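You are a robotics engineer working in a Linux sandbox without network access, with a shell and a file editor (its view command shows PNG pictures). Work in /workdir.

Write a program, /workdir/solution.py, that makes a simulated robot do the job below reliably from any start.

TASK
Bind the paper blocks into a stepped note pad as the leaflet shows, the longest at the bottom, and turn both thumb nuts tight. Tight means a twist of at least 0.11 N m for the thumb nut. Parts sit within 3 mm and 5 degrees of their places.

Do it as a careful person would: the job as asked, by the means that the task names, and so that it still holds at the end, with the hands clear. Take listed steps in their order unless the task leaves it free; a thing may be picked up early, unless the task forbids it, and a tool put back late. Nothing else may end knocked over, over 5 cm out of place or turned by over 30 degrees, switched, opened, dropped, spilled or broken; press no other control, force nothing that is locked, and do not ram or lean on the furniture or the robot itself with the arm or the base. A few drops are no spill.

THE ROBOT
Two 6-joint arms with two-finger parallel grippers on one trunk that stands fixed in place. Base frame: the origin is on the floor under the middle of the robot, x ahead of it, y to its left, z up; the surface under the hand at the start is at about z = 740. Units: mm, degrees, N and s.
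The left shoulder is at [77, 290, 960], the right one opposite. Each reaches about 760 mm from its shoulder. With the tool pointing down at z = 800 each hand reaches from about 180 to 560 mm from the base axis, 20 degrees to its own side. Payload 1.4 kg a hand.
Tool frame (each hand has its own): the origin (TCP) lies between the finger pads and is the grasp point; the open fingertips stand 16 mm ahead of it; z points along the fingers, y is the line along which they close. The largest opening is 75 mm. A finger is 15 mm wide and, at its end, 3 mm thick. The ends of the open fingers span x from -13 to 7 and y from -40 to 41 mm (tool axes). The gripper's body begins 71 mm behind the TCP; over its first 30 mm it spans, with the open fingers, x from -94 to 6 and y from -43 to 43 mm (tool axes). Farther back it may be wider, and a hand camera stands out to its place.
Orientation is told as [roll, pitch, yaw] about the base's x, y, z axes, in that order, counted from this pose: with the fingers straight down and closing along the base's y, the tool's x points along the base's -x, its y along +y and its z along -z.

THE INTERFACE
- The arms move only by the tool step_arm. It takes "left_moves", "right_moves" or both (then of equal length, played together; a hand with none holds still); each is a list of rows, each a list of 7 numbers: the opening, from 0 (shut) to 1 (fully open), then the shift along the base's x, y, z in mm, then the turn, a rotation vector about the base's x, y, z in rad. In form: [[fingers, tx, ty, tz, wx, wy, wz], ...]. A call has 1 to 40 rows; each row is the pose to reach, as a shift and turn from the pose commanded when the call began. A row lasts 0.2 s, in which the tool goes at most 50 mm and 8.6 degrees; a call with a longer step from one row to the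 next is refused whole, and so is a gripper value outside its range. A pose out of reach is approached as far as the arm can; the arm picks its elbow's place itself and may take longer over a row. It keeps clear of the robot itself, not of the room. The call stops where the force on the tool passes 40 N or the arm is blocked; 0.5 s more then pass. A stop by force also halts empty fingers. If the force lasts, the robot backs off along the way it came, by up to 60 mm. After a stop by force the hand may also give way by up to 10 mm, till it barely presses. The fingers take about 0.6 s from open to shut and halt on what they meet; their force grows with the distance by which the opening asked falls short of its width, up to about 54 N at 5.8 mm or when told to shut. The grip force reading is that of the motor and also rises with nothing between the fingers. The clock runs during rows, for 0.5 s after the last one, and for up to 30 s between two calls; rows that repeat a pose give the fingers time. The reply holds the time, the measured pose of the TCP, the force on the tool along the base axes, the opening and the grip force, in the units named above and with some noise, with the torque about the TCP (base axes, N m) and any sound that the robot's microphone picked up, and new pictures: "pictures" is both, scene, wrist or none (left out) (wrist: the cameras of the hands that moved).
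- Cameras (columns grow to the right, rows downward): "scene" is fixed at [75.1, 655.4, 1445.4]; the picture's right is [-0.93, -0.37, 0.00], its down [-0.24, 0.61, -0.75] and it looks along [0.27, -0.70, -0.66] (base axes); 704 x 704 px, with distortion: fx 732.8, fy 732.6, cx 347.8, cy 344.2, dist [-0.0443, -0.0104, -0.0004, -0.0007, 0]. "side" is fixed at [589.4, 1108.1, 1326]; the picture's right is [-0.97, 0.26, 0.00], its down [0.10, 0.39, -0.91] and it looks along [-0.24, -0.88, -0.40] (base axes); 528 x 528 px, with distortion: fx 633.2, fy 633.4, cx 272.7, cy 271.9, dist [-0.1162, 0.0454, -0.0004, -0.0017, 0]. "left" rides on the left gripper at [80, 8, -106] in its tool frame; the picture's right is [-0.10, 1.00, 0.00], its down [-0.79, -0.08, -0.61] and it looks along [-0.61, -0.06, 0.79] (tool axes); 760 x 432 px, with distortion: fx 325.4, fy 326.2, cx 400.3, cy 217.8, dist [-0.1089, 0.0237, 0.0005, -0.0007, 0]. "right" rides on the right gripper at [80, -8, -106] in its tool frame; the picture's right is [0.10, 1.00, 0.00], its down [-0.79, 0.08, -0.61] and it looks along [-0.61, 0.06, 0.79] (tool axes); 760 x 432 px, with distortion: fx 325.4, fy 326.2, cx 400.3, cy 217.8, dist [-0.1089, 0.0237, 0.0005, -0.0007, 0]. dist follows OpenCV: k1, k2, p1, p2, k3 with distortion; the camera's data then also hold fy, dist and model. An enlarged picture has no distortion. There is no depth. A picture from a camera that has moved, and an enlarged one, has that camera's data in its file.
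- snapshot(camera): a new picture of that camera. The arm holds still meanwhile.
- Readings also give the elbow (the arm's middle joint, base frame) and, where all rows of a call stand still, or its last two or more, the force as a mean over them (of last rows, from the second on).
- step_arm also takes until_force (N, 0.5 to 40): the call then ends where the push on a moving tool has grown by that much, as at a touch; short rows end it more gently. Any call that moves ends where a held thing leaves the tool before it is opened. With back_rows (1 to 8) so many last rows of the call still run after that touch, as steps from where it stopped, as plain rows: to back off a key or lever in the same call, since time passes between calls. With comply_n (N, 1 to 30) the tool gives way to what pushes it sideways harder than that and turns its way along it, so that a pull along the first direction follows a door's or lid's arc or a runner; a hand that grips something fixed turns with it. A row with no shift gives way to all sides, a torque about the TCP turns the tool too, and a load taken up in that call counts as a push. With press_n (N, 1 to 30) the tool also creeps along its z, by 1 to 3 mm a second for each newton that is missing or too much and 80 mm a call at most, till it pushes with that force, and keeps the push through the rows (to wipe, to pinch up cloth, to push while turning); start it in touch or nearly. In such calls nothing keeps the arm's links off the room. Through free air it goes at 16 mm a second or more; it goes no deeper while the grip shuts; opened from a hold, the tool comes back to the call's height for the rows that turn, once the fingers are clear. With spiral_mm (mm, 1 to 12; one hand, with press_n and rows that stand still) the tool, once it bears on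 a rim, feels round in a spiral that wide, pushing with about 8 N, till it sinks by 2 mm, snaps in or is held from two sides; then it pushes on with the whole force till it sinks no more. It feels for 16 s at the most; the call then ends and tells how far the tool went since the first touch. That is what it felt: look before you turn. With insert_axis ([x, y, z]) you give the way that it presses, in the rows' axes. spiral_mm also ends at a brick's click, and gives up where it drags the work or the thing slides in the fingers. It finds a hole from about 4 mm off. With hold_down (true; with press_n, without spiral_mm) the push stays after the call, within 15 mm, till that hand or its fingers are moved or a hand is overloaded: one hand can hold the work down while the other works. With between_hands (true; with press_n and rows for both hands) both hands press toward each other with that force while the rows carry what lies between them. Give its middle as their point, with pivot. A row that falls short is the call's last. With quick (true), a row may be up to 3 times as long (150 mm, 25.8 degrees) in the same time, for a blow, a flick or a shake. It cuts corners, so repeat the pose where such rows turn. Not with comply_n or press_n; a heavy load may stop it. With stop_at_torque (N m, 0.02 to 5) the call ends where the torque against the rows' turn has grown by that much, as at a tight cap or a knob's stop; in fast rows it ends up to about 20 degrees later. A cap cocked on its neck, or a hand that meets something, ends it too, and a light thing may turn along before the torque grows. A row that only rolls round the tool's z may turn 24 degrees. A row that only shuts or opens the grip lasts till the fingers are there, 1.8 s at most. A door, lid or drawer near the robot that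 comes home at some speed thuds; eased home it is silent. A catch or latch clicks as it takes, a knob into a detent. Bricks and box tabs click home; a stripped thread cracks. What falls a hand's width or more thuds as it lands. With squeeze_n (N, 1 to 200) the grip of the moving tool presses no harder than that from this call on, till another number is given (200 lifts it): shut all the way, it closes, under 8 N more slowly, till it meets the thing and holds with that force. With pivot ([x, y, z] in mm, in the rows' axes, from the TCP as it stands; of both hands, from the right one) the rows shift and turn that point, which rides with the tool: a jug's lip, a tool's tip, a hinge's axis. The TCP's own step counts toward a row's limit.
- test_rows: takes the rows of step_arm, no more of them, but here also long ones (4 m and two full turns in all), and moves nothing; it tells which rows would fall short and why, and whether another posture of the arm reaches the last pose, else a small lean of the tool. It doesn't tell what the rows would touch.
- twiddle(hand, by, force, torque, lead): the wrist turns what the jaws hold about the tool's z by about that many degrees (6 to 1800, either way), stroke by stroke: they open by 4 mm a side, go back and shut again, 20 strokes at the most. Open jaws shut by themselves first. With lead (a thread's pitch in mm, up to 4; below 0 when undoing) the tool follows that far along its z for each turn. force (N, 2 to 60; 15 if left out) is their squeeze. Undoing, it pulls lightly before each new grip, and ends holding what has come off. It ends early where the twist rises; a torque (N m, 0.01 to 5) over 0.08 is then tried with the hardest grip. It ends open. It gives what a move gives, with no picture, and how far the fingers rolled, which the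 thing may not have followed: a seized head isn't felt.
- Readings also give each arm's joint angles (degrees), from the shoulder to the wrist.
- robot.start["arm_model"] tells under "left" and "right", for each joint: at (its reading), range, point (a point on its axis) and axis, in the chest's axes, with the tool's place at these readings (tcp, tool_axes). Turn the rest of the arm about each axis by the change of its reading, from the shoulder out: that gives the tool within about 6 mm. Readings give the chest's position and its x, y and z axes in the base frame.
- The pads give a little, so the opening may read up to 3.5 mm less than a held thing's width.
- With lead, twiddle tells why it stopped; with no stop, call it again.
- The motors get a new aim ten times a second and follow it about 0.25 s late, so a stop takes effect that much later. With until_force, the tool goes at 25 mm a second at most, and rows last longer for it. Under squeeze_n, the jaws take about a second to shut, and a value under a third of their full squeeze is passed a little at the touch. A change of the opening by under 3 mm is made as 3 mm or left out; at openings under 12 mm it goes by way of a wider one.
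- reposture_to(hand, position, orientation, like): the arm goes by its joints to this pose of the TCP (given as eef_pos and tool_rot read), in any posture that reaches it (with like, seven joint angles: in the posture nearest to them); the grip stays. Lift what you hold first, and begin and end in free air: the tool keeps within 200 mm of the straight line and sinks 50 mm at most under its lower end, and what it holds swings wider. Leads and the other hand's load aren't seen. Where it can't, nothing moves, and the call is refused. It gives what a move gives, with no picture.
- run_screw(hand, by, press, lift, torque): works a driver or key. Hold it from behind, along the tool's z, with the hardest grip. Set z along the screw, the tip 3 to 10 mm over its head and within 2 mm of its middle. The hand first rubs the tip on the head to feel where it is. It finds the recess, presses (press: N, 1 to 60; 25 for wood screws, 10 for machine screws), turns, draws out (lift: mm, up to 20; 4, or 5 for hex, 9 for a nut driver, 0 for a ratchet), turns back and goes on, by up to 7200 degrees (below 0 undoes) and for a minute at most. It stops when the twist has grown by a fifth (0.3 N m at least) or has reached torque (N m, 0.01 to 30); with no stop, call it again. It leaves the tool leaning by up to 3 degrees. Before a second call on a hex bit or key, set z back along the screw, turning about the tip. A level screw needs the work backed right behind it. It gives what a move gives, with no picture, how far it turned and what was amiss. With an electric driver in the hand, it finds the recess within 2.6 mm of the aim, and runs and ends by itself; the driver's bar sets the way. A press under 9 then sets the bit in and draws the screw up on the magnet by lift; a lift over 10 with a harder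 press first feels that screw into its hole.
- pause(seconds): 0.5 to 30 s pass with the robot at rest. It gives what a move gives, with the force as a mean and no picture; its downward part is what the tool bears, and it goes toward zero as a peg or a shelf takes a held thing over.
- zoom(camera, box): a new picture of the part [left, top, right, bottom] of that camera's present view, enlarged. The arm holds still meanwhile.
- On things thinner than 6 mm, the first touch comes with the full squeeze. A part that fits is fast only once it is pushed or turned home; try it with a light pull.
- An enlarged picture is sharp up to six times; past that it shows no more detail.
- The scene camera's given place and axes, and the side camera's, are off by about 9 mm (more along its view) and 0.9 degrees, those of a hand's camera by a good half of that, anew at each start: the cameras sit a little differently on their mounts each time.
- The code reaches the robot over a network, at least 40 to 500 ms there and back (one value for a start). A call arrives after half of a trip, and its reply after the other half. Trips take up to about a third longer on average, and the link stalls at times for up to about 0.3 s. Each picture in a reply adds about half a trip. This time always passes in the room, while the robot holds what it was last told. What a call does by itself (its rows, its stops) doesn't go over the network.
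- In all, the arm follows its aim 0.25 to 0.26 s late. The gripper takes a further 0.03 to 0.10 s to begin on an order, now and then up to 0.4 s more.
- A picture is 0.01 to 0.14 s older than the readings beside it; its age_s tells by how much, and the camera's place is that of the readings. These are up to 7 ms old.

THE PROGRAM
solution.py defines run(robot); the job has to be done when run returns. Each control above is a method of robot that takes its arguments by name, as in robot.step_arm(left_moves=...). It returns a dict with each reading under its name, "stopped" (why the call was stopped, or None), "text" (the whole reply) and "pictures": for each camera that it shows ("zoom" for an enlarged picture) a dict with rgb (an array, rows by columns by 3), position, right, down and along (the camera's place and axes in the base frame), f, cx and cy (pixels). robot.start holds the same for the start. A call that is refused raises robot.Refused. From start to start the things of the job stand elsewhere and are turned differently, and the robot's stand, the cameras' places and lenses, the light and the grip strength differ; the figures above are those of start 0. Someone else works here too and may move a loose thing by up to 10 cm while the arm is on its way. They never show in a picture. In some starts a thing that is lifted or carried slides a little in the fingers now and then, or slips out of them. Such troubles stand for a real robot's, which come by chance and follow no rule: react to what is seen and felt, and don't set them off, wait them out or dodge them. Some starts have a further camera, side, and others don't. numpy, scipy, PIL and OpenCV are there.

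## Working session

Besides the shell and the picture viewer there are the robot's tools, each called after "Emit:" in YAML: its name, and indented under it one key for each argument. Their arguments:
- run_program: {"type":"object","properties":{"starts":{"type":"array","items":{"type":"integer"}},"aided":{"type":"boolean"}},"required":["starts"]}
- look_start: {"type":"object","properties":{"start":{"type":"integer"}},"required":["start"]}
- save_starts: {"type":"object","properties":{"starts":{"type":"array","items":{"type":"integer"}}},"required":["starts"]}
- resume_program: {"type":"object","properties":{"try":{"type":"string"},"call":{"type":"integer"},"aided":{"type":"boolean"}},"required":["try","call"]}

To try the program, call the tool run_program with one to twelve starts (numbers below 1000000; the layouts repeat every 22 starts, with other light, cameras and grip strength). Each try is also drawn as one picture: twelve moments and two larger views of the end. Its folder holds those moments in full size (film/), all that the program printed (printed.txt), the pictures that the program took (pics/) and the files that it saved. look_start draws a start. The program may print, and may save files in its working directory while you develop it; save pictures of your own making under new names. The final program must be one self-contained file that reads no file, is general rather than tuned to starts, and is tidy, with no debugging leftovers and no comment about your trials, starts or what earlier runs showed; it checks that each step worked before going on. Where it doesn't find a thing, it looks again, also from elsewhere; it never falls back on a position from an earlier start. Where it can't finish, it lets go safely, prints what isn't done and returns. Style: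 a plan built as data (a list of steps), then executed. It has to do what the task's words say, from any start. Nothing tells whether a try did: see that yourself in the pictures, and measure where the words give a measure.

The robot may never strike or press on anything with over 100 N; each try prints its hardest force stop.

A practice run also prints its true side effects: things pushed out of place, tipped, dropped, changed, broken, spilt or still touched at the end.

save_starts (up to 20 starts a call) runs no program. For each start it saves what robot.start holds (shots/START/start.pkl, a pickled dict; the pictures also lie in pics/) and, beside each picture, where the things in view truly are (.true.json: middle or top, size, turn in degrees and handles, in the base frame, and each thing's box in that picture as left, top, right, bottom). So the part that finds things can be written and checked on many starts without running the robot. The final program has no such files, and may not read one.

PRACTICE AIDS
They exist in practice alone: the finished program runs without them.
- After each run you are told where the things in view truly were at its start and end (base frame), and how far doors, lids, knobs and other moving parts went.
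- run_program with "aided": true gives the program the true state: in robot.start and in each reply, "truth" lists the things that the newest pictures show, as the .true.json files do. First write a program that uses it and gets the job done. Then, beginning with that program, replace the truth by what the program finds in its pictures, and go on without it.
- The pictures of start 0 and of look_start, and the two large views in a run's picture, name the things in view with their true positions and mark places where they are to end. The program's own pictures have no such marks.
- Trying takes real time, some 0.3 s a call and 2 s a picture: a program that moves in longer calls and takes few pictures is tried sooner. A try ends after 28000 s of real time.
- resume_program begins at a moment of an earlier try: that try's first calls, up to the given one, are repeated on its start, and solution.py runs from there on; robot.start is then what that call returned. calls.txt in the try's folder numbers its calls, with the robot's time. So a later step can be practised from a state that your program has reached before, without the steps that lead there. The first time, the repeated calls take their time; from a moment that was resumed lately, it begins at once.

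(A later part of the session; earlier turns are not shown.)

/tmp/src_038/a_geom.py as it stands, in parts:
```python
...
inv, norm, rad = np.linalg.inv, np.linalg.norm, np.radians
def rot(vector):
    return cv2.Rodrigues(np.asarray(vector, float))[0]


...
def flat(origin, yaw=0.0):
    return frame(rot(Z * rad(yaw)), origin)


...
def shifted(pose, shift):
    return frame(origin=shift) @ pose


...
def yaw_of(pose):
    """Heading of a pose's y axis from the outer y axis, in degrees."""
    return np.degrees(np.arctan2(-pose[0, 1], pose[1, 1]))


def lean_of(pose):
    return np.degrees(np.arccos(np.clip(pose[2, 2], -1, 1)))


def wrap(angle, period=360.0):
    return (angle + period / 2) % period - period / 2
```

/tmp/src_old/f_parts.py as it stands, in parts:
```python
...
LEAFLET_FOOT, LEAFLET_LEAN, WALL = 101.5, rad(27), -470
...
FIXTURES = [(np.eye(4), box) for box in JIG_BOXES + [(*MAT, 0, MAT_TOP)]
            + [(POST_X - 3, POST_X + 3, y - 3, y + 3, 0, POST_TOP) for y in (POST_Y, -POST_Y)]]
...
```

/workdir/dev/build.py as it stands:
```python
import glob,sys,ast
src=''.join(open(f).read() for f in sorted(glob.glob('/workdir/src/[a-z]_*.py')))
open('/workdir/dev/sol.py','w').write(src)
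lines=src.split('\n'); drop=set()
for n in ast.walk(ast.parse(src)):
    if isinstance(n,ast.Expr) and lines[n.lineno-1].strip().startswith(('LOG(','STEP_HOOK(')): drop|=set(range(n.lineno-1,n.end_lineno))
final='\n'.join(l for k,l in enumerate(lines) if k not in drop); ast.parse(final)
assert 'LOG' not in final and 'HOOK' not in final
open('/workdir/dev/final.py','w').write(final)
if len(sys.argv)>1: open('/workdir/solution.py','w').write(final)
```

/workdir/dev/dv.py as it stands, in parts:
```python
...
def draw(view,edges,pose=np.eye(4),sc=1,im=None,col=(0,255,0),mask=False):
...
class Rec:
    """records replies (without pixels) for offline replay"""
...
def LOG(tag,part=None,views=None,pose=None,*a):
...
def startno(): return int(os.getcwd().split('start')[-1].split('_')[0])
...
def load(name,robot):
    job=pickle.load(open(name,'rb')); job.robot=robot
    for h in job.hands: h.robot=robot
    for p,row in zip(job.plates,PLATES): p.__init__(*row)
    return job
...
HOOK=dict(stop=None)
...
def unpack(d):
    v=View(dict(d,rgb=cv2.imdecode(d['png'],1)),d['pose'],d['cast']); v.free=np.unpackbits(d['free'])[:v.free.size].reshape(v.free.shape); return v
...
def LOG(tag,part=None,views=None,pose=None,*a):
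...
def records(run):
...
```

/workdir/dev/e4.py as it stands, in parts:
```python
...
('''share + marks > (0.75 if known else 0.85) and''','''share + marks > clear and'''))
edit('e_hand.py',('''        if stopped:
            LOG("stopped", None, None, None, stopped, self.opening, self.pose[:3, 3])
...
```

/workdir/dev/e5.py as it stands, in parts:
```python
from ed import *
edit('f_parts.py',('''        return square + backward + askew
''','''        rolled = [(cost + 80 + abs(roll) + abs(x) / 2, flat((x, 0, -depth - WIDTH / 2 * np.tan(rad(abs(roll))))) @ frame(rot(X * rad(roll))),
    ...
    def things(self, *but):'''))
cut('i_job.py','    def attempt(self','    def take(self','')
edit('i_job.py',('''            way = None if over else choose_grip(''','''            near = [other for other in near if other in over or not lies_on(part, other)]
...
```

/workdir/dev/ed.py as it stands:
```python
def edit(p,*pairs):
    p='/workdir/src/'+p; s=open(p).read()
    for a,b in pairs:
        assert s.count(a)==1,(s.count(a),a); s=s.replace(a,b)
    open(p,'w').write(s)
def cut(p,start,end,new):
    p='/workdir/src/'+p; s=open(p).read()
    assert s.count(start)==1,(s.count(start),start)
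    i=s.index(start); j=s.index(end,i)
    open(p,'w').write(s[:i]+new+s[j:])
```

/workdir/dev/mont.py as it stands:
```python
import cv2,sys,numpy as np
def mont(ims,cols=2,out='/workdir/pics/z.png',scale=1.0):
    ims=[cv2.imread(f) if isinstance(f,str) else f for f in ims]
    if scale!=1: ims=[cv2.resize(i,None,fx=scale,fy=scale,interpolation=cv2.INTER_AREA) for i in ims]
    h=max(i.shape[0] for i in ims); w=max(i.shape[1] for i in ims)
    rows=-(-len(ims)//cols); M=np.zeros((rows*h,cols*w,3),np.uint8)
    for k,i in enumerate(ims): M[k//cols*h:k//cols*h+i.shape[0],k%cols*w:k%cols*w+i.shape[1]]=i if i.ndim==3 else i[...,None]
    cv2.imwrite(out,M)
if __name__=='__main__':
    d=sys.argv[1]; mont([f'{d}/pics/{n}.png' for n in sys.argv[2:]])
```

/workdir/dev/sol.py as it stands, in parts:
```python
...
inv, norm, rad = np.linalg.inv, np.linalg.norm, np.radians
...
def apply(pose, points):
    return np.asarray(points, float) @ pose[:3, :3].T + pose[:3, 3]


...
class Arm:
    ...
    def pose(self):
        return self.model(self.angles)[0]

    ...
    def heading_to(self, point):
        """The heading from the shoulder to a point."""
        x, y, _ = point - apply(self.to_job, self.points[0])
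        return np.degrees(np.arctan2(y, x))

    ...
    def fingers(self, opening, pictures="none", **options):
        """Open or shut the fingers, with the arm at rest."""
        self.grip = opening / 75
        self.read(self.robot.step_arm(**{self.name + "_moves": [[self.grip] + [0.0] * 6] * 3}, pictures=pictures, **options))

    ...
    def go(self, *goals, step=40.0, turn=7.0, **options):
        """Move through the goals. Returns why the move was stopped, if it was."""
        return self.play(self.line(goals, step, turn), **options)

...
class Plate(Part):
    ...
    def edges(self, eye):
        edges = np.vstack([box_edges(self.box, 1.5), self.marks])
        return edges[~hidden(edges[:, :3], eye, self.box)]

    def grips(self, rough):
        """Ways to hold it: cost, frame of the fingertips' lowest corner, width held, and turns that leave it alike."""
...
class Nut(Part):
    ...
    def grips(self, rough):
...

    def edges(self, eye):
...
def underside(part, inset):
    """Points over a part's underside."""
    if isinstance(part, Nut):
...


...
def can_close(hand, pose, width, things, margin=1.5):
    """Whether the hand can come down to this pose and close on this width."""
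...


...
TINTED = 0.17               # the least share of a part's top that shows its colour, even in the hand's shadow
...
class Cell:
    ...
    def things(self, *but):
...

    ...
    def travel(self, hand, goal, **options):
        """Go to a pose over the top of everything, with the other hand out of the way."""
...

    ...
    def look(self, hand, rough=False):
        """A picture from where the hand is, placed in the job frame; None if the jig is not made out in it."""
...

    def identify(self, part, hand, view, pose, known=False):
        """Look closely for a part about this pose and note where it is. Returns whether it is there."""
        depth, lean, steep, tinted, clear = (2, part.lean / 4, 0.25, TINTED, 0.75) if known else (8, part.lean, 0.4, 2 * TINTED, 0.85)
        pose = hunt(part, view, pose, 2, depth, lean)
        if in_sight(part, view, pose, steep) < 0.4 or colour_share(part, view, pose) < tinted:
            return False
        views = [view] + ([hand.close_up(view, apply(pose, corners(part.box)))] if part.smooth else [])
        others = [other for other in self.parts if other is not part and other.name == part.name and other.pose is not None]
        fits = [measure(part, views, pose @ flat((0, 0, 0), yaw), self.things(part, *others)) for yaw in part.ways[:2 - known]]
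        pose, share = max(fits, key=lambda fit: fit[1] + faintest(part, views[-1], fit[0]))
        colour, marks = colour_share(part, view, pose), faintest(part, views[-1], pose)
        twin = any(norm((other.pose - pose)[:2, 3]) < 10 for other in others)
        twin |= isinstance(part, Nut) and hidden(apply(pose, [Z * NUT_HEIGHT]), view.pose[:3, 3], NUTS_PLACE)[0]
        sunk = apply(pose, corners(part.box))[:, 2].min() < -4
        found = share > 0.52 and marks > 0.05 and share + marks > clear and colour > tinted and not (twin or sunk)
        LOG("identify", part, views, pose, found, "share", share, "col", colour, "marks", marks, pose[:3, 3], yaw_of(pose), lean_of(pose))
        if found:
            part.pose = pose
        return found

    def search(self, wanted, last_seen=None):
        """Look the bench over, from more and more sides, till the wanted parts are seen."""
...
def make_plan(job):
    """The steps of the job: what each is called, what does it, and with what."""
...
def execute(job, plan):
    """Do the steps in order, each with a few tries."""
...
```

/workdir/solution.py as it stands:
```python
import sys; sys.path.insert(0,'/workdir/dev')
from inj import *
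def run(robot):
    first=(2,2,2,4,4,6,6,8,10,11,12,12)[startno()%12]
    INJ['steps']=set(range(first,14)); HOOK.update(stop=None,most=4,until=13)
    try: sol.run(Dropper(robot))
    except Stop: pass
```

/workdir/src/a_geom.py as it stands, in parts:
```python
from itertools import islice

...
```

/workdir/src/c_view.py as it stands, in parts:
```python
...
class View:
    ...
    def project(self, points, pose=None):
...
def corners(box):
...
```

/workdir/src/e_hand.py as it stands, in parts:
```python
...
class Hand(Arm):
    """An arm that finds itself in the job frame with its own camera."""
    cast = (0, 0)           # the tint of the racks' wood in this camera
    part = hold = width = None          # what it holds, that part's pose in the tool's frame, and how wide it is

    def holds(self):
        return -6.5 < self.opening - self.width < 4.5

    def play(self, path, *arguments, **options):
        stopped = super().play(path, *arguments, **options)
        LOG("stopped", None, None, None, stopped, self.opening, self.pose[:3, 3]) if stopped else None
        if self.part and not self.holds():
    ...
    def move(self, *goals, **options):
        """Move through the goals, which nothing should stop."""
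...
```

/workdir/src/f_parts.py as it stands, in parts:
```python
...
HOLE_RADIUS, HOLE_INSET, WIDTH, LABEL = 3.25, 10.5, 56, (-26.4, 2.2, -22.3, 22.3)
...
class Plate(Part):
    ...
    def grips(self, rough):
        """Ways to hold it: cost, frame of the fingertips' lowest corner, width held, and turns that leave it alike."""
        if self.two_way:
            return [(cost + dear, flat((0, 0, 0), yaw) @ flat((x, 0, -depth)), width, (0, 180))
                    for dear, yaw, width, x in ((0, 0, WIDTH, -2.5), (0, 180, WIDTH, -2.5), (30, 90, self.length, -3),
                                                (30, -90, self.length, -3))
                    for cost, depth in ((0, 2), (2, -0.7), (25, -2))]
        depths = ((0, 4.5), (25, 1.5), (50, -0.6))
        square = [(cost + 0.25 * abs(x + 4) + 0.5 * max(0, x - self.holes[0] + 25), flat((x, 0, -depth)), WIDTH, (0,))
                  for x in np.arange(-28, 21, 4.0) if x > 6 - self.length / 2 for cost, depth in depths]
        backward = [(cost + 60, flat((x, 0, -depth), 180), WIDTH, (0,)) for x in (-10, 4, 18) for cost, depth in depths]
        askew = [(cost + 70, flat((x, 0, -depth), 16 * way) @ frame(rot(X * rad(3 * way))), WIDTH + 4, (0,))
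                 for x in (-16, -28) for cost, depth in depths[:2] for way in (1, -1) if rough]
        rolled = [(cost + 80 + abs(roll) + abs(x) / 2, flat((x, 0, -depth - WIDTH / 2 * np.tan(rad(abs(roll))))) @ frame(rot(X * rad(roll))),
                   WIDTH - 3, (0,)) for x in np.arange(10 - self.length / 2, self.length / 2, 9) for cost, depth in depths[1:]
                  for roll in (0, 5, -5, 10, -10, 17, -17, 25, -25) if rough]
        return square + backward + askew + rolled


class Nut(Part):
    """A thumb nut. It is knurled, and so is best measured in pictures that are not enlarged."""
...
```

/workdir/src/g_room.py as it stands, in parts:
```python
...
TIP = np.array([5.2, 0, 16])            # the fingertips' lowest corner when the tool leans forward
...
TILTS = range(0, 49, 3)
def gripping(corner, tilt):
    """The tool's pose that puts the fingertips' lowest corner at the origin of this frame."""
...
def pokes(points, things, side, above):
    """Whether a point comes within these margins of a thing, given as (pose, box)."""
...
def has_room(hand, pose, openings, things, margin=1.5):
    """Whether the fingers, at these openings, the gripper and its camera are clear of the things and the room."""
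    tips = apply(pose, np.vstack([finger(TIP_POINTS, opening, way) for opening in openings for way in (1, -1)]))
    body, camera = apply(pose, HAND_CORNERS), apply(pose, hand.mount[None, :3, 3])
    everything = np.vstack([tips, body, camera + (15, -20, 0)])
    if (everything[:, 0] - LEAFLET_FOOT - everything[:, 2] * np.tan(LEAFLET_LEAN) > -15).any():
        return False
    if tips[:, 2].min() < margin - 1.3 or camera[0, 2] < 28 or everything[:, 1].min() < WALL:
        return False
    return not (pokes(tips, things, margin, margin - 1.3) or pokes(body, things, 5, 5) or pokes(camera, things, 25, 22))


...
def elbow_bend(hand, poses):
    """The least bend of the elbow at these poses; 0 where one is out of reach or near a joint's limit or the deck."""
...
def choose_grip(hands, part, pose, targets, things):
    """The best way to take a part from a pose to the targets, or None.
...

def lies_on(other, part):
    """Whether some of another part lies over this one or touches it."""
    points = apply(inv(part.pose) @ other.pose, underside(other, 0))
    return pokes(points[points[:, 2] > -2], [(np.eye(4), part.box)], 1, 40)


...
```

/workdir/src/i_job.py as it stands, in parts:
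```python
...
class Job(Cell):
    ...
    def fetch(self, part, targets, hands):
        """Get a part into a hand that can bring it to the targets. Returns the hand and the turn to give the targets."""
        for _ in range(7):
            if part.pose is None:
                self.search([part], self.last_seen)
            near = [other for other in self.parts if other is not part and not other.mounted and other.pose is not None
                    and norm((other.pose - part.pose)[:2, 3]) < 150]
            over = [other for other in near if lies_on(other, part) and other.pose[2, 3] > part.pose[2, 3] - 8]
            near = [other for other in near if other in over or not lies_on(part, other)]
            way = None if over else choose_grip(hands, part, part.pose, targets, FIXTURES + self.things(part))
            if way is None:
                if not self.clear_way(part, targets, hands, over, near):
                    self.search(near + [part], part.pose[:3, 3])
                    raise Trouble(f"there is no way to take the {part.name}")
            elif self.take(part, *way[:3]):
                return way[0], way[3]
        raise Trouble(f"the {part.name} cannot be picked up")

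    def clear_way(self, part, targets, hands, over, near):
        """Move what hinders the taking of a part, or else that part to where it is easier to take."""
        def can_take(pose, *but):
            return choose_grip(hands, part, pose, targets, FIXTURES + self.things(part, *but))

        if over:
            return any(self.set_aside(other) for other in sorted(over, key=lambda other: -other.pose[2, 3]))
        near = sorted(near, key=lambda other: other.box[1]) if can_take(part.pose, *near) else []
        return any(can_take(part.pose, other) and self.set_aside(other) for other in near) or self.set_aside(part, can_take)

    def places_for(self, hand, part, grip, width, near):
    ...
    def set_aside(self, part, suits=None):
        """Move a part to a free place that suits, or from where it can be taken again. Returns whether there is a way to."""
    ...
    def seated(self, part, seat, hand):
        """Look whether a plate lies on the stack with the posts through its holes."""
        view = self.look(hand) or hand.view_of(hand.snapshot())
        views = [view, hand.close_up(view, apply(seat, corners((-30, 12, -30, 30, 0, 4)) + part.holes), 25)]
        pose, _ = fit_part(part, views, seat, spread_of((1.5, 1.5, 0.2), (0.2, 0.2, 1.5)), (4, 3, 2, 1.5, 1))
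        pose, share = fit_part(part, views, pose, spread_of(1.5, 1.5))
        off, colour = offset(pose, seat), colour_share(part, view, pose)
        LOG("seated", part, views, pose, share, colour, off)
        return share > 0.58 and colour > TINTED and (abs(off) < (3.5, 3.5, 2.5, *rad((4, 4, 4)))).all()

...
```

```bash
cd /workdir/dev; python3 - <<'E'
from dv import *
class R: pass
ims=[]
for st,k in ((156,4),(157,3),(158,3),(159,10),(160,7),(161,9),(163,11),(164,10)):
    job=load(f'../runs/045_start{st}/nogrip{k:02d}.pkl',R()); p=job.plates[k-2]
    e=Rotation.from_matrix(p.pose[:3,:3]).as_euler('xyz',degrees=True)
    print(st,p.name,p.pose[:3,3],e,'level',job.level,[h.name for h in job.hands]); print(apply(p.pose,corners(p.box)[:4]).round(0).tolist())
    r=[r for r in records(f'045_start{st}') if r[2]=='identify' and r[3]==p.name and r[6][0]][-1]
    v=unpack(r[4][0]); c=v.project(r[5][:3,3]).astype(int); im=draw(v,p.edges(apply(inv(r[5]),v.pose[:3,3]))[::4],r[5]); im=np.pad(im,((200,200),(200,200),(0,0)))
    ims.append(cv2.resize(im[c[1]+200-110:c[1]+200+110,c[0]+200-125:c[0]+200+125],None,fx=1.5,fy=1.5))
mont(ims,cols=4,out='../views/a.jpg')
E
```

```text
156 teal paper block [ 20.49 -42.56  18.64] [40.36  0.03 -1.57] level 14 ['left', 'right']
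[[-39.0, -62.0, 1.0], [79.0, -65.0, 0.0], [80.0, -23.0, 37.0], [-38.0, -20.0, 37.0]]
157 blue paper block [ 17.88 -61.9   14.08] [-12.36  -0.24  -0.76] level 11 ['left', 'right']
[[-46.0, -88.0, 20.0], [80.0, -90.0, 20.0], [81.0, -35.0, 8.0], [-45.0, -34.0, 8.0]]
158 blue paper block [  8.67 -40.47  22.07] [32.   -6.53 -6.7 ] level 11 ['left', 'right']
[[-55.0, -57.0, 0.0], [70.0, -72.0, 14.0], [72.0, -24.0, 44.0], [-52.0, -9.0, 30.0]]
159 front cover [15.68 45.15 18.64] [-39.92   0.07  -0.49] level 32 ['left', 'right']
[[-19.0, 24.0, 37.0], [51.0, 23.0, 37.0], [51.0, 66.0, 1.0], [-19.0, 67.0, 1.0]]
160 orange paper block [-18.67  38.94  15.86] [-34.27  -0.02  -0.28] level 23 ['left', 'right']
[[-66.0, 16.0, 32.0], [28.0, 16.0, 32.0], [28.0, 62.0, 0.0], [-66.0, 62.0, 0.0]]
161 pink paper block [37.98 63.85 14.02] [12.27 -1.35 -0.46] level 29 ['left', 'right']
[[-1.0, 37.0, 7.0], [77.0, 36.0, 9.0], [77.0, 91.0, 21.0], [-1.0, 92.0, 19.0]]
163 binding bar [-98.2   46.7    2.67] [ 4.59 -0.59 29.29] level 34 ['left', 'right']
[[-94.0, 17.0, 0.0], [-75.0, 28.0, 1.0], [-102.0, 76.0, 5.0], [-121.0, 66.0, 5.0]]
164 front cover [10.87 42.93 18.8 ] [-40.87   0.03  -0.11] level 32 ['left', 'right']
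[[-24.0, 22.0, 37.0], [46.0, 22.0, 37.0], [46.0, 64.0, 0.0], [-24.0, 64.0, 0.0]]
```

View /workdir/views/a.jpg

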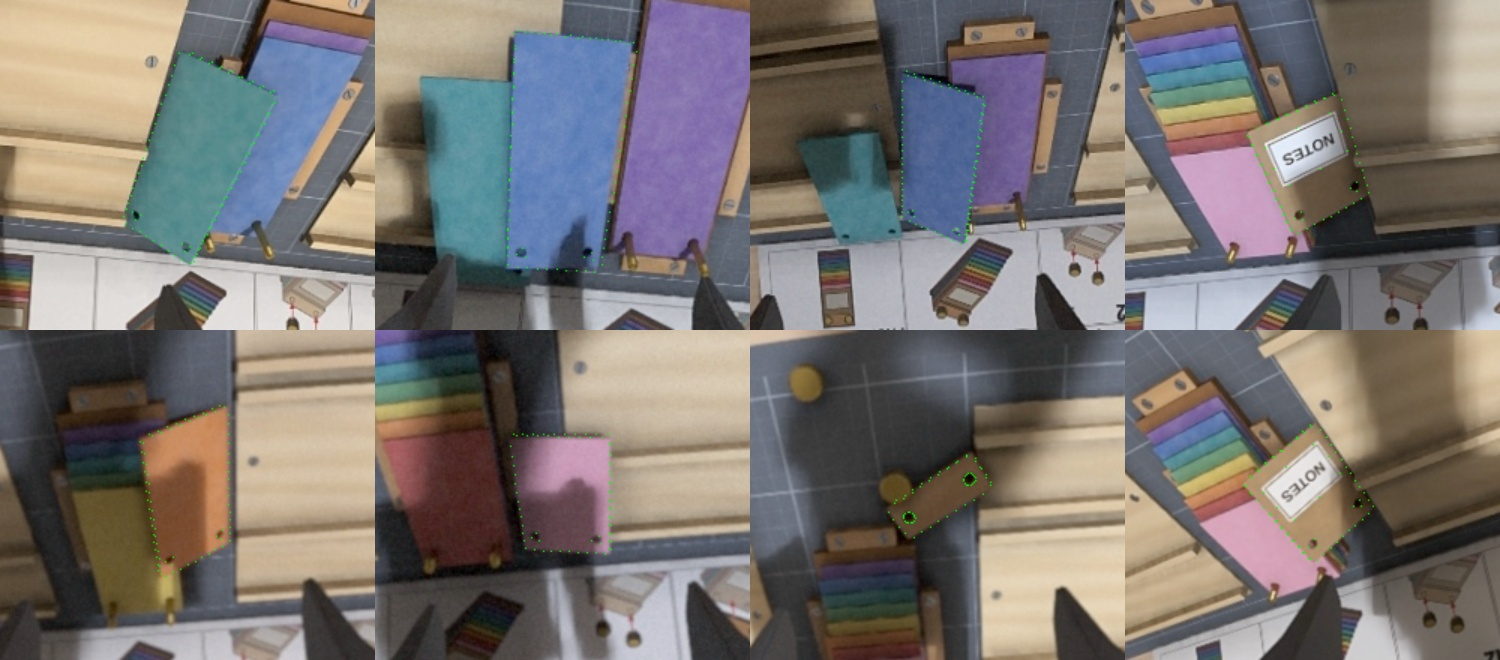

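```bash
cd /workdir/dev; cat slips.py | head -20; grep -a "slipped out" ../runs/0{3,4[0-4]}*/log.txt | cut -c1-170; cat summ.py
```

```text
import glob,re,sys,numpy as np
n=0; sh=[]
for d in sorted(sum([glob.glob('/workdir/runs/%s*'%a) for a in sys.argv[1:]],[])):
    try: L=open(d+'/log.txt').read().split('\n')
    except OSError: continue
    for l in L:
        if l.startswith('inspect'):
            n+=1
            s=np.array(re.search(r'slip \[(.*?)\]',l).group(1).split(),float)
            seen=float(l.split('slip')[0].split()[-1]); sh.append(seen)
            if abs(s).max()>2.5 or seen<0.6: print(d.split('/')[-1],l[:170])
print(n,np.percentile(sh,[0,1,5,25,50,75,100]))
../runs/040_start58/log.txt:!!   could not put the pink paper block on the posts: the pink paper block slipped out of the left hand
../runs/040_start91/log.txt:!!   could not put the purple paper block on the posts: the purple paper block slipped out of the right hand
../runs/043_start130/log.txt:!!   could not put the yellow paper block on the posts: the yellow paper block slipped out of the right hand
../runs/044_start135/log.txt:!!   could not put the blue paper block on the posts: the blue paper block slipped out of the right hand
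../runs/044_start147/log.txt:!!   could not put the red paper block on the posts: the red paper block slipped out of the right hand
import sys,glob,re,collections
for d in sorted(sum([glob.glob('/workdir/runs/%s*'%a) for a in sys.argv[1:]],[]),key=lambda d:int(d.split('start')[-1].split('_')[0])):
    try: L=open(d+'/log.txt').read().split('\n')
    except OSError: continue
    steps=[]; 
    for l in L:
        if l.startswith('=='): steps.append([l.split()[1],collections.Counter()])
        elif l.split() and steps: steps[-1][1][l.split()[0]]+=1
    out=[]
    for n,c in steps:
        n=int(n); x=[]
        if n==1: x.append('id%d'%c['identify'])
        if n>1:
            for k,nom in (('identify',1),('down',2),('inspect',3),('seated',1),('aside',0),('look',0),('!!',0),('nut',10),('stroke',26 if n<14 else 12)):
                if c[k]>nom and not (k=='!!' and n==16): x.append('%s%d'%(k[:3],c[k]))
        if x: out.append('%d:%s'%(n,','.join(x)))
    st=int(d.split('start')[-1].split('_')[0]); print(d.split('/')[-1],'L%d'%(st%22),' '.join(out))
```

```bash
cd /workdir/dev; python3 - <<'E'
from ed import *
edit('i_job.py',
("return share > 0.58 and colour > TINTED and (abs(off) < (3.5, 3.5, 2.5, *rad((4, 4, 4)))).all()",
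 "return share > 0.55 and share + colour > 1.25 and (abs(off - np.r_[0, 0, 0.5, 0, 0, 0]) < (3.5, 3.5, 2.2, *rad((4, 4, 4)))).all()"),
('''        return any(can_take(part.pose, other) and self.set_aside(other) for other in near) or self.set_aside(part, can_take)
''','''        return (any(can_take(part.pose, other) and self.set_aside(other) for other in near)
                or self.set_aside(part, can_take) or self.shove(part))

    def shove(self, part):
        """Push a plate that is hemmed in along with the shut fingers. Returns whether there is a way to."""
        way = isinstance(part, Plate) and choose_shove(self.hands, part, self.things(part))
        if way:
            hand, start, push = way
            LOG("shove", part, None, None, hand.name, apply(start, TIP), 180 - lean_of(start), push)
            self.travel(hand, shifted(start, Z * 40), grip=0)
            self.look(hand)
            hand.move(shifted(start, Z * 8))
            self.look(hand)
            hand.move(start)
            hand.go(shifted(start, push), step=5, free=False, until_force=20)
            hand.move(shifted(hand.pose, Z * 12 - push / 6), shifted(hand.pose, Z * 50))
            self.search([part], part.pose[:3, 3] + push)
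        return bool(way)
'''))
edit('e_hand.py',("    part = hold = width = None          # what it holds, that part's pose in the tool's frame, and how wide it is",
"    part, hold, width = None, None, 75          # what it holds, that part's pose in the tool's frame, and how wide it is"))
edit('f_parts.py',('''                    for dear, yaw, width, x in ((0, 0, WIDTH, -2.5), (0, 180, WIDTH, -2.5), (30, 90, self.length, -3),
                                                (30, -90, self.length, -3))
''','''                    for dear, yaws, width, xs in ((0, (0, 180), WIDTH, [-2.5]), (30, (90, -90), self.length, [-3] + [-19, 13] * rough))
                    for yaw in yaws for x in xs
'''))
edit('g_room.py',('''def lies_on(''','''def choose_shove(hands, part, things):
    """A way to push a plate along by one end, near its lower edge, so that it swings away from what that edge lies against.

    Returns the hand, the tool's pose behind the plate and the shift to make, or None.
    """
    low, far = -np.sign(part.pose[2, 1]) or 1, np.sign(part.pose[0, 0]) or 1
    for end, length, inset, depth in product((far, -far), (50, 25), (7, 11, 16, 28), (3, 0)):
        push = rot(Z * rad(yaw_of(part.pose))) @ X * -end * (length + 8)
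        reached = apply(shifted(part.pose, push), underside(part, 0))
        if reached[:, 0].max() > LEAFLET_FOOT or pokes(reached, [thing for thing in things if thing[1] == Nut.box], 8, 5):
            continue
        tip = apply(part.pose, (end * (part.length / 2 + 8), low * (WIDTH / 2 - inset), 0)) - Z * depth
        for tilt, hand in product(TILTS[2::2], sorted(hands, key=lambda hand: abs(hand.heading_to(tip)))):
            poses = [shifted(gripping(flat(tip, wrap(yaw_of(part.pose), 180)), tilt), push * k / 8) for k in range(9)]
            if (all(has_room(hand, pose, [0], FIXTURES + things) for pose in poses)
                    and has_room(hand, poses[0], [0], [(part.pose, part.box)]) and elbow_bend(hand, poses[::8]) > 35):
                return hand, poses[0], push
    return None


def lies_on('''))
edit('a_geom.py',("import islice","import islice, product"))
E
python3 build.py; cat > t5.py <<'E'
from dv import *
class R: pass
sol.LOG=lambda *a:None
for st,k in ((156,4),(157,3),(158,3),(159,10),(160,7),(161,9),(163,11),(164,10)):
    job=load(f'../runs/045_start{st}/nogrip{k:02d}.pkl',R()); p=job.plates[k-2]
    t=time.time(); w=choose_grip(job.hands,p,p.pose,[],FIXTURES+job.things(p)); t1=time.time()
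    s=choose_shove(job.hands,p,job.things(p))
    print(st,p.name,'%.1f %.1f'%(t1-t,time.time()-t1),w and (w[0].name,apply(w[1],TIP),w[2]),s and (s[0].name,apply(s[1],TIP),180-lean_of(s[1]),s[2]))
E
python3 t5.py
```

```text
156 teal paper block 0.5 0.1 None ('right', array([ 87.47, -44.39,  15.61]), np.float64(30.0), array([-57.98,   1.61,  -0.  ]))
157 blue paper block 0.8 0.1 None ('right', array([ 89.04, -51.13,  11.81]), np.float64(48.0), array([-57.99,   0.82,  -0.  ]))
158 blue paper block 0.8 0.2 ('left', array([ -8.  ,   0.  , -14.56]), 53) ('right', array([ 77.91, -66.53,  16.09]), np.float64(41.99999999999997), array([-57.94,   2.66,  -0.  ]))
159 front cover 0.5 0.1 None ('left', array([58.8 , 60.89,  2.11]), np.float64(24.0), array([-58.  ,   0.43,  -0.  ]))
160 orange paper block 0.6 0.1 None ('left', array([36.42, 56.02,  1.06]), np.float64(18.0), array([-58. ,   0.3,  -0. ]))
161 pink paper block 0.6 0.1 None ('left', array([84.91, 42.96, 10.67]), np.float64(30.0), array([-58.  ,   0.17,  -0.  ]))
163 binding bar 0.2 0.2 None None
164 front cover 0.5 0.2 None ('left', array([53.89, 58.73,  2.04]), np.float64(30.0), array([-58.  ,   0.09,  -0.  ]))
```

```bash
cd /workdir/dev; python3 - <<'E'
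from dv import *
class R: pass
job=load(f'../runs/045_start163/nogrip11.pkl',R()); p=job.plates[9]
print([n.pose[:3,3] for n in job.nuts], p.pose[:3,3], job.hands[0].to_job[:3,3])
for c,corner,w,_ in p.grips(True):
  if w==22:
    g=gripping(corner,12)
    print(c,apply(p.pose@g,TIP),round(yaw_of(p.pose@g)),[can_close(job.hands[0],p.pose@g,w,th) for th in ([],FIXTURES,job.things(p))],[round(elbow_bend(h,[p.pose@g])) for h in job.hands])
print([(q.name,q.pose[:3,3]) for q in job.parts if q.pose is not None and not q.mounted])
E
grep -a "!!\|nogrip\|aside\|DROP\|True" ../runs/045_start163/log.txt | tail -32 | cut -c1-150
```

```text
[array([-108.49,   23.82,    2.33]), array([-163.87,  -12.41,    0.87])] [-98.2   46.7    2.67] [-482.09  -91.88 -740.  ]
30 [-96.79  44.25   0.44] 119 [True, False, False] [0, 51]
32 [-96.71  44.05   3.13] 119 [True, True, False] [0, 51]
55 [-96.67  43.95   4.43] 119 [True, True, False] [0, 51]
30 [-88.98  30.34  -0.84] 119 [False, False, False] [0, 55]
32 [-88.9   30.14   1.85] 119 [True, True, False] [0, 55]
55 [-88.86  30.04   3.15] 119 [True, True, False] [0, 55]
30 [-104.61   58.15    1.72] 119 [True, False, True] [0, 47]
32 [-104.53   57.95    4.41] 119 [True, False, True] [0, 47]
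55 [-104.49   57.85    5.7 ] 119 [True, False, True] [0, 47]
30 [-99.72  49.46   0.92] -61 [True, False, False] [95, 47]
32 [-99.64  49.26   3.61] -61 [True, True, False] [95, 47]
55 [-99.6   49.16   4.91] -61 [True, True, False] [95, 47]
30 [-107.54   63.36    2.2 ] -61 [True, False, True] [100, 42]
32 [-107.46   63.16    4.89] -61 [True, False, True] [100, 42]
55 [-107.42   63.06    6.18] -61 [True, False, True] [100, 42]
30 [-91.91  35.56  -0.36] -61 [False, False, False] [91, 51]
32 [-91.83  35.36   2.33] -61 [True, False, False] [91, 51]
55 [-91.79  35.26   3.63] -61 [True, False, False] [90, 51]
[('binding bar', array([-98.2 ,  46.7 ,   2.67])), ('thumb nut', array([-108.49,   23.82,    2.33])), ('thumb nut', array([-163.87,  -12.41,    0.87]))]
identify #92 front  True share 0.71 col 0.99 marks 0.54 [-30.6  94.3   3.8] 0.48 0.23
identify #94 front  True share 0.78 col 0.69 marks 0.37 [-30.7  93.6   4. ] 0.52 0.17
identify #95 front  True share 0.63 col 0.44 marks 0.17 [-30.7  93.6   4. ] 0.34 0.37
nogrip  bindin 2 2s
nogrip  bindin 2 3s
aside  bindin right [-160.    60.     0.8] 60.00
identify #102 bindin True share 0.81 col 0.93 marks 0.48 [   7.4 -227.8   11.3] 89.42 15.73
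identify #105 bindin True share 0.57 col 0.82 marks 0.52 [-159.8   61.2    0.5] 61.89 0.48
DROP   3 14
!!   could not put the binding bar on the posts: the binding bar slipped out of the left hand
identify #123 bindin True share 0.59 col 0.89 marks 0.48 [-98.7  46.4   3.8] 27.41 0.04
nogrip  bindin 2 0s
nogrip  bindin 2 0s
nogrip  bindin 0 0s
nogrip  bindin 0 0s
identify #124 thumb  True share 0.70 col 0.88 marks 0.63 [-163.6  -12.4    0.9] -0.04 0.02
identify #125 bindin True share 0.61 col 0.68 marks 0.52 [-98.2  46.7   2.8] 29.40 4.69
!!   could not put the binding bar on the posts: there is no way to take the binding bar
nogrip  bindin 2 0s
nogrip  bindin 2 0s
nogrip  bindin 0 0s
nogrip  bindin 0 0s
identify #126 thumb  True share 0.73 col 0.94 marks 0.65 [-163.9  -12.4    0.9] 0.01 0.02
identify #127 bindin True share 0.64 col 0.77 marks 0.52 [-98.2  46.7   2.7] 29.34 4.62
!!   could not put the binding bar on the posts: there is no way to take the binding bar
nogrip  bindin 2 0s
nogrip  bindin 2 0s
nogrip  bindin 0 0s
nogrip  bindin 0 0s
identify #128 thumb  True share 0.73 col 0.91 marks 0.67 [-163.6  -12.5    0.8] -0.01 0.01
identify #129 bindin True share 0.61 col 0.71 marks 0.50 [-98.1  46.7   2.6] 29.34 4.56
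!!   could not put the binding bar on the posts: there is no way to take the binding bar
```

```bash
cd /workdir/dev; python3 - <<'E'
from ed import *
edit('i_job.py',("if other in over or not lies_on(part, other)]","if other in over + self.nuts or not lies_on(part, other)]"))
edit('f_parts.py',("[-3] + [-19, 13] * rough","range(-19, 14, 4) if rough else [-3]"),
("""                    for dear, yaws, width, xs in ((0, (0, 180), WIDTH, [-2.5]), (30, (90, -90), self.length, range(-19, 14, 4) if rough else [-3]))
                    for yaw in yaws for x in xs
                    for cost, depth in""","""                    for dear, yaws, width, xs in ((0, (0, 180), WIDTH, [-2.5]), (30, (90, -90), self.length, along))
                    for yaw in yaws for x in xs for cost, depth in"""),
("""        if self.two_way:
            return [(cost + dear, flat""","""        if self.two_way:
            along = range(-19, 14, 4) if rough else [-3]
            return [(cost + dear + abs(x + 3) / 2, flat"""))
edit('g_room.py',("everything = np.vstack([tips, body, camera + (15, -20, 0)])","everything = np.vstack([tips - (8, 0, 0), body, camera + (15, -20, 0)])"))
E
python3 build.py; python3 t5.py; cat > findcall.py <<'E'
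from dv import *
class R: pass
def findcall(run,name):
    d=glob.glob('/workdir/runs/'+run)[0]
    f=open(d+'/rec.pkl','rb'); pickle.load(f); log=[]
    try:
        while 1: log.append(pickle.load(f))
    except EOFError: pass
    job=load(d+'/'+name,R()); best=[]
    for i,(n,kw,r) in enumerate(log):
        if isinstance(r,dict) and 'left_eef_pos' in r:
            e=sum(norm(np.array(r[h.name+'_eef_pos'])-h.read_pose[:3,3]) for h in job.hands)
            if e<1.0:
                j=i
                while j+1<len(log) and log[j+1][0]!='step_arm': j+=1
                best.append((round(e,2),j+1))
    return sorted(set(best))[:5],len(log)
if __name__=='__main__':
  for st,k in ((156,4),(157,3),(158,3),(159,10),(160,7),(161,9),(163,11),(164,10)): print(st,k,findcall(f'045_start{st}',f'nogrip{k:02d}.pkl'))
E
python3 findcall.py
```

```text
156 teal paper block 0.7 0.0 None ('right', array([ 87.02, -60.39,   2.01]), np.float64(30.0), array([-57.98,   1.61,  -0.  ]))
157 blue paper block 0.7 0.1 None ('right', array([ 89.16, -42.33,   9.88]), np.float64(30.0), array([-57.99,   0.82,  -0.  ]))
158 blue paper block 0.5 0.1 ('left', array([ -8.  ,   0.  , -14.56]), 53) ('right', array([ 77.91, -66.53,  16.09]), np.float64(41.99999999999997), array([-57.94,   2.66,  -0.  ]))
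159 front cover 0.3 0.1 None ('left', array([58.8 , 60.89,  2.11]), np.float64(24.0), array([-58.  ,   0.43,  -0.  ]))
160 orange paper block 0.4 0.1 None ('left', array([36.42, 56.02,  1.06]), np.float64(18.0), array([-58. ,   0.3,  -0. ]))
161 pink paper block 0.4 0.1 None ('left', array([84.91, 42.96, 10.67]), np.float64(24.0), array([-58.  ,   0.17,  -0.  ]))
163 binding bar 0.3 0.2 None None
164 front cover 0.4 0.1 None ('left', array([53.89, 58.73,  2.04]), np.float64(30.0), array([-58.  ,   0.09,  -0.  ]))
156 4 ([(np.float64(0.77), 408), (np.float64(0.89), 408)], 423)
157 3 ([], 154)
158 3 ([], 193)
159 10 ([], 511)
160 7 ([(np.float64(0.99), 332)], 344)
161 9 ([], 438)
163 11 ([], 574)
164 10 ([], 399)
```

```bash
cd /workdir/dev; sed -i 's/for h in job.hands)$/for h in [job.busy])/; s/if e<1.0/if e<0.8/; s/best.append((round(e,2),j+1))/best.append((float(round(e,2)),j+1))/' findcall.py; python3 findcall.py; cat > res.py <<'E'
import sys; sys.path.insert(0,'/workdir/dev')
from inj import *
CASES={156:4,157:3,158:3,159:10,160:7,161:9,163:11,164:10}
def run(robot):
    st=startno(); k=CASES[st]; d=glob.glob('/workdir/runs/045_start%d'%st)[0]
    rb=Rec(robot); job=load(d+'/nogrip%02d.pkl'%k,rb)
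    HOOK.update(first=k,stop=k+1,most=4)
    try: execute(job,make_plan(job)[k:])
    except Stop: pass
E
cp res.py ../solution.py
```

```text
156 4 ([(0.77, 408), (0.79, 408)], 423)
157 3 ([(0.47, 142), (0.59, 130), (0.65, 142)], 154)
158 3 ([(0.38, 188)], 193)
159 10 ([(0.67, 502)], 511)
160 7 ([(0.34, 332), (0.56, 332)], 344)
161 9 ([(0.5, 434), (0.57, 434)], 438)
163 11 ([(0.68, 569)], 574)
164 10 ([(0.31, 392), (0.39, 392)], 399)
```

Emit:
resume_program:
  try: "045_start157"
  call: 142

```text
start 157: the program ran to its end; ended at 369 s after 78 calls; force stops 0; side effects: none; picture: runs/046_start157/film.png
truly, at the start (base frame, mm): purple paper block middle [555.0, -253.0, 755.0], turned -134.0 degrees; blue paper block middle [354.0, -460.0, 755.0], turned -136.0 degrees; teal paper block middle [414.0, -406.0, 755.0], turned -134.0 degrees; green paper block middle [623.0, -203.0, 755.0], turned -136.0 degrees; yellow paper block middle [314.0, -537.0, 755.0], turned -134.0 degrees; orange paper block middle [460.0, -156.0, 755.0], turned -136.0 degrees; red paper block middle [257.0, -364.0, 755.0], turned -134.0 degrees; pink paper block middle [689.0, -156.0, 755.0], turned -135.0 degrees; front cover middle [525.0, -107.0, 755.0], turned -134.0 degrees; binding bar middle [357.0, -278.0, 742.0], turned 134.0 degrees; thumb nut middle [389.0, -191.0, 747.0], turned 49.0 degrees; thumb nut middle [294.0, -224.0, 747.0], turned -163.0 degrees; back board middle [462.0, -306.0, 763.0], turned -135.0 degrees; leaflet middle [602.0, -446.0, 873.0], turned -135.0 degrees
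truly, at the end (base frame, mm): purple paper block middle [463.0, -307.0, 749.0], turned -135.0 degrees; blue paper block middle [466.0, -310.0, 752.0], turned -135.0 degrees; teal paper block middle [413.0, -406.0, 755.0], turned -133.0 degrees; green paper block middle [623.0, -203.0, 755.0], turned -136.0 degrees; yellow paper block middle [314.0, -537.0, 755.0], turned -134.0 degrees; orange paper block middle [460.0, -156.0, 755.0], turned -136.0 degrees; red paper block middle [257.0, -364.0, 755.0], turned -134.0 degrees; pink paper block middle [689.0, -156.0, 755.0], turned -135.0 degrees; front cover middle [525.0, -107.0, 755.0], turned -134.0 degrees; binding bar middle [357.0, -278.0, 742.0], turned 134.0 degrees; thumb nut middle [389.0, -191.0, 747.0], turned 49.0 degrees; thumb nut middle [294.0, -224.0, 747.0], turned -163.0 degrees; back board middle [461.0, -306.0, 763.0], turned -135.0 degrees; leaflet middle [602.0, -446.0, 873.0], turned -135.0 degrees; green tape roll middle [711.0, -3.0, 747.0], turned -135.0 degrees; red tape roll middle [779.0, -72.0, 747.0], turned -135.0 degrees
```

Emit:
resume_program:
  try: "045_start160"
  call: 332

```text
start 160: the program ran to its end; ended at 801 s after 105 calls; force stops 0; side effects: none; picture: runs/047_start160/film.png
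truly, at the start (base frame, mm): purple paper block middle [572.0, 163.0, 755.0], turned -89.0 degrees; blue paper block middle [576.0, -125.0, 755.0], turned -91.0 degrees; teal paper block middle [580.0, -45.0, 755.0], turned -89.0 degrees; green paper block middle [584.0, 246.0, 755.0], turned -91.0 degrees; yellow paper block middle [588.0, -209.0, 755.0], turned -89.0 degrees; orange paper block middle [435.0, 165.0, 755.0], turned -91.0 degrees; red paper block middle [439.0, -126.0, 755.0], turned -89.0 degrees; pink paper block middle [600.0, 328.0, 755.0], turned -91.0 degrees; front cover middle [447.0, 246.0, 755.0], turned -89.0 degrees; binding bar middle [405.0, -193.0, 754.0], turned -2.0 degrees; thumb nut middle [389.0, 91.0, 747.0], turned -117.0 degrees; thumb nut middle [377.0, 27.0, 747.0], turned 143.0 degrees; back board middle [543.0, 60.0, 763.0], turned -90.0 degrees; green tape roll middle [505.0, 450.0, 747.0], turned -90.0 degrees; leaflet middle [741.0, 60.0, 873.0], turned -90.0 degrees; blue tape roll middle [440.0, 525.0, 747.0], turned -90.0 degrees
truly, at the end (base frame, mm): purple paper block middle [546.0, 60.0, 749.0], turned -90.0 degrees; blue paper block middle [550.0, 60.0, 752.0], turned -90.0 degrees; teal paper block middle [554.0, 60.0, 755.0], turned -90.0 degrees; green paper block middle [558.0, 60.0, 758.0], turned -90.0 degrees; yellow paper block middle [562.0, 58.0, 761.0], turned -88.0 degrees; orange paper block middle [566.0, 60.0, 764.0], turned -90.0 degrees; red paper block middle [439.0, -126.0, 755.0], turned -89.0 degrees; pink paper block middle [600.0, 328.0, 755.0], turned -91.0 degrees; front cover middle [447.0, 246.0, 755.0], turned -89.0 degrees; binding bar middle [405.0, -193.0, 754.0],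 turned -2.0 degrees; thumb nut middle [389.0, 91.0, 747.0], turned -117.0 degrees; thumb nut middle [377.0, 27.0, 747.0], turned 143.0 degrees; back board middle [543.0, 59.0, 763.0], turned -90.0 degrees; leaflet middle [741.0, 60.0, 873.0], turned -90.0 degrees; red tape roll middle [602.0, 450.0, 747.0], turned -90.0 degrees; green tape roll middle [505.0, 450.0, 747.0], turned -90.0 degrees
```

```bash
cd /workdir/runs; for d in 046_start157 047_start160; do echo $d; grep -av "creep\|sides" $d/log.txt | cut -c1-170; done
```

```text
046_start157
== 3 put the blue paper block on the posts  call 0 t 86  
nogrip  blue p 2 0s
nogrip  blue p 2 0s
nogrip  blue p 0 1s
nogrip  blue p 0 1s
shove  blue p right [ 89.2 -42.3   9.9] 30.00 [-58.    0.8  -0. ]
identify #1 blue p True share 0.84 col 0.87 marks 0.54 [-30.1 -62.5  13.4] 1.79 12.39
nogrip  blue p 2 0s
nogrip  blue p 2 0s
aside  blue p left [-120.  280.   14.] 30.00
identify #2 blue p True share 0.76 col 0.95 marks 0.61 [-30.  -62.8  13.3] 1.80 12.13
  down #3 blue p 0.78 [-1.3 -1.1 -1.7] 0.95
  down #4 blue p 0.77 [ 0.5 -1.7 -0.3] 0.92
grip  blue p left 55.40 42.00 [-53.    0.   -1.5]
inspect #5 blue p 0.64 0.76 slip [ 1.9  0.1  0.3  0.1  2.1 -0. ] at [-77.1 304.5  32.2  -0.7   2.4  29.9]
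identify #6 blue p True share 0.80 col 0.89 marks 0.48 [-121.   280.3   13.8] 30.06 0.08
  down #7 blue p 0.79 [-0.9  0.1 -1.5] 0.92
  down #8 blue p 0.78 [-0.6  0.5 -1.4] 0.94
  down #9 blue p 0.76 [-0.6  0.4 -0.3] 0.94
grip  blue p right 55.40 36.00 [-4.   0.  -4.5]
inspect #10 blue p 0.69 0.71 slip [-0.5  0.3 -0.1  0.3 -0.2  0.2] at [57.1 -1.7 59.8  0.1 -0.1  0.2]
inspect #11 blue p 0.66 0.72 slip [-0.  -0.   0.1  0.   0.   0. ] at [59.5 -1.4 52.2  0.5 -0.9 -0.3]
inspect #12 blue p 0.68 0.73 slip [-0.1  0.   0.   0.  -0.   0.1] at [59.   0.3 42.  -0.7 -0.1 -0.2]
seated #13 blue p 0.79 0.90 [-0.1  0.1  0.1 -0.1 -0.1  0. ]
== 4 put the teal paper block on the posts  call 78 t 194  
047_start160
== 7 put the orange paper block on the posts  call 0 t 235  
nogrip  orange 2 0s
nogrip  orange 2 0s
nogrip  orange 0 0s
nogrip  orange 0 0s
shove  orange left [36.4 56.   1.1] 18.00 [-58.    0.3  -0. ]
identify #1 orange True share 0.69 col 0.92 marks 0.61 [-65.3  42.   14.8] 0.55 26.06
nogrip  orange 2 0s
nogrip  orange 2 0s
nogrip  orange 0 0s
nogrip  orange 0 0s
shove  orange left [-120.5   60.5    5.9] 30.00 [58.   0.6  0. ]
identify #2 orange False share 0.54 col 0.90 marks 0.01 [-47.   40.3   4. ] 2.75 20.95
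identify #3 orange True share 0.70 col 0.91 marks 0.65 [-51.   40.2  14.6] 2.46 29.65
nogrip  orange 2 0s
nogrip  orange 2 0s
nogrip  orange 0 0s
nogrip  orange 0 0s
shove  orange left [ 3.2 60.6  3.9] 12.00 [-33.   -1.4  -0. ]
identify #4 orange False share 0.47 col 0.80 marks -0.09 [-74.2  39.7   3.3] 0.73 4.72
identify #5 orange True share 0.69 col 0.90 marks 0.59 [-75.   39.8  14.5] 2.93 29.01
nogrip  orange 2 0s
nogrip  orange 2 0s
nogrip  orange 0 0s
nogrip  orange 0 0s
shove  orange left [-130.9   55.6    4.7] 30.00 [57.9  3.   0. ]
identify #6 orange True share 0.79 col 0.92 marks 0.63 [-65.6  38.3  14.8] 2.22 13.22
identify #7 orange True share 0.77 col 0.91 marks 0.60 [-66.6  38.6  13.9] 2.20 13.92
  down #8 orange 0.74 [0.5 1.  2.8] 0.89
  down #9 orange 0.76 [0.9 0.4 1.3] 0.91
  down #10 orange 0.72 [1.  0.2 0.4] 0.89
grip  orange left 55.50 33.00 [ 4.   0.  -4.5]
inspect #11 orange 0.70 0.72 slip [ 1.   0.   0.7 -0.1 -0.1  0.3] at [59.1 -0.6 59.1 -0.   0.  -0.1]
inspect #12 orange 0.67 0.75 slip [ 0.  -0.1  0.2 -0.   0.2  0. ] at [57.6  2.2 52.2 -0.2 -0.8  0.3]
inspect #13 orange 0.64 0.74 slip [ 0.1 -0.   0.  -0.  -0.4  0. ] at [60.1 -0.  44.   0.4  0.1  0.3]
inspect #14 orange 0.65 0.70 slip [-0.1  0.1  0.1 -0.1  0.  -0. ] at [59.7  0.2 40.4  0.5  0.4  0.3]
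seated #15 orange 0.72 0.89 [-0.3 -0.1  0.1  0.  -0.8  0.3]
== 8 put the red paper block on the posts  call 105 t 381  
```

```bash
cd /workdir/dev; python3 - <<'E'
from ed import *
edit('g_room.py',("""    for end, length, inset, depth in product((far, -far), (50, 25), (7, 11, 16, 28), (3, 0)):
        push = rot(Z * rad(yaw_of(part.pose))) @ X * -end * (length + 8)
""","""    for end, length, veer, inset, depth in product((far, -far), (50, 25), (0.25, 0.12, 0), (4, 7, 11, 16, 28), (3, 0)):
        push = rot(Z * rad(yaw_of(part.pose))) @ (-end, -low * veer, 0) * (length + 8)
"""))
E
python3 build.py; python3 t5.py
```

```text
156 teal paper block 0.5 0.3 None ('right', array([ 87.21, -53.53,   7.84]), np.float64(30.0), array([-57.57,  16.11,   0.  ]))
157 blue paper block 0.9 0.1 None ('right', array([ 89.21, -39.4 ,   6.24]), np.float64(30.0), array([-58.2 , -13.68,   0.  ]))
158 blue paper block 0.7 0.2 ('left', array([ -8.  ,   0.  , -14.56]), 53) ('right', array([ 77.79, -69.08,  14.51]), np.float64(41.99999999999997), array([-57.27,  17.15,   0.  ]))
159 front cover 0.4 0.1 None ('left', array([58.82, 63.2 ,  3.18]), np.float64(24.0), array([-58.11, -14.07,   0.  ]))
160 orange paper block 0.6 1.1 None ('left', array([36.43, 58.5 ,  2.37]), np.float64(18.0), array([-58.04,  -6.66,   0.  ]))
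161 pink paper block 0.5 0.0 None ('left', array([84.9 , 40.02,  7.03]), np.float64(24.0), array([-57.96,  14.67,   0.  ]))
163 binding bar 0.5 0.9 None None
164 front cover 0.4 0.2 None ('left', array([53.89, 61.  ,  3.08]), np.float64(30.0), array([-58.02, -14.41,   0.  ]))
```

Emit:
resume_program:
  try: "045_start160"
  call: 332

```text
start 160: the program ran to its end; ended at 759 s after 78 calls; force stops 0; side effects: none; picture: runs/048_start160/film.png
truly, at the start (base frame, mm): purple paper block middle [572.0, 163.0, 755.0], turned -89.0 degrees; blue paper block middle [576.0, -125.0, 755.0], turned -91.0 degrees; teal paper block middle [580.0, -45.0, 755.0], turned -89.0 degrees; green paper block middle [584.0, 246.0, 755.0], turned -91.0 degrees; yellow paper block middle [588.0, -209.0, 755.0], turned -89.0 degrees; orange paper block middle [435.0, 165.0, 755.0], turned -91.0 degrees; red paper block middle [439.0, -126.0, 755.0], turned -89.0 degrees; pink paper block middle [600.0, 328.0, 755.0], turned -91.0 degrees; front cover middle [447.0, 246.0, 755.0], turned -89.0 degrees; binding bar middle [405.0, -193.0, 754.0], turned -2.0 degrees; thumb nut middle [389.0, 91.0, 747.0], turned -117.0 degrees; thumb nut middle [377.0, 27.0, 747.0], turned 143.0 degrees; back board middle [543.0, 60.0, 763.0], turned -90.0 degrees; green tape roll middle [505.0, 450.0, 747.0], turned -90.0 degrees; leaflet middle [741.0, 60.0, 873.0], turned -90.0 degrees; blue tape roll middle [440.0, 525.0, 747.0], turned -90.0 degrees
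truly, at the end (base frame, mm): purple paper block middle [545.0, 60.0, 749.0], turned -90.0 degrees; blue paper block middle [549.0, 60.0, 752.0], turned -90.0 degrees; teal paper block middle [553.0, 60.0, 755.0], turned -90.0 degrees; green paper block middle [557.0, 60.0, 758.0], turned -90.0 degrees; yellow paper block middle [562.0, 58.0, 761.0], turned -88.0 degrees; orange paper block middle [565.0, 59.0, 764.0], turned -90.0 degrees; red paper block middle [439.0, -126.0, 755.0], turned -89.0 degrees; pink paper block middle [600.0, 328.0, 755.0], turned -91.0 degrees; front cover middle [447.0, 246.0, 755.0], turned -89.0 degrees; binding bar middle [405.0, -193.0, 754.0], turned -2.0 degrees; thumb nut middle [389.0, 91.0, 747.0], turned -117.0 degrees; thumb nut middle [377.0, 27.0, 747.0], turned 143.0 degrees; back board middle [542.0, 60.0, 763.0], turned -90.0 degrees; leaflet middle [741.0, 60.0, 873.0], turned -90.0 degrees; green tape roll middle [505.0, 450.0, 747.0], turned -90.0 degrees; red tape roll middle [602.0, 450.0, 747.0], turned -90.0 degrees
```

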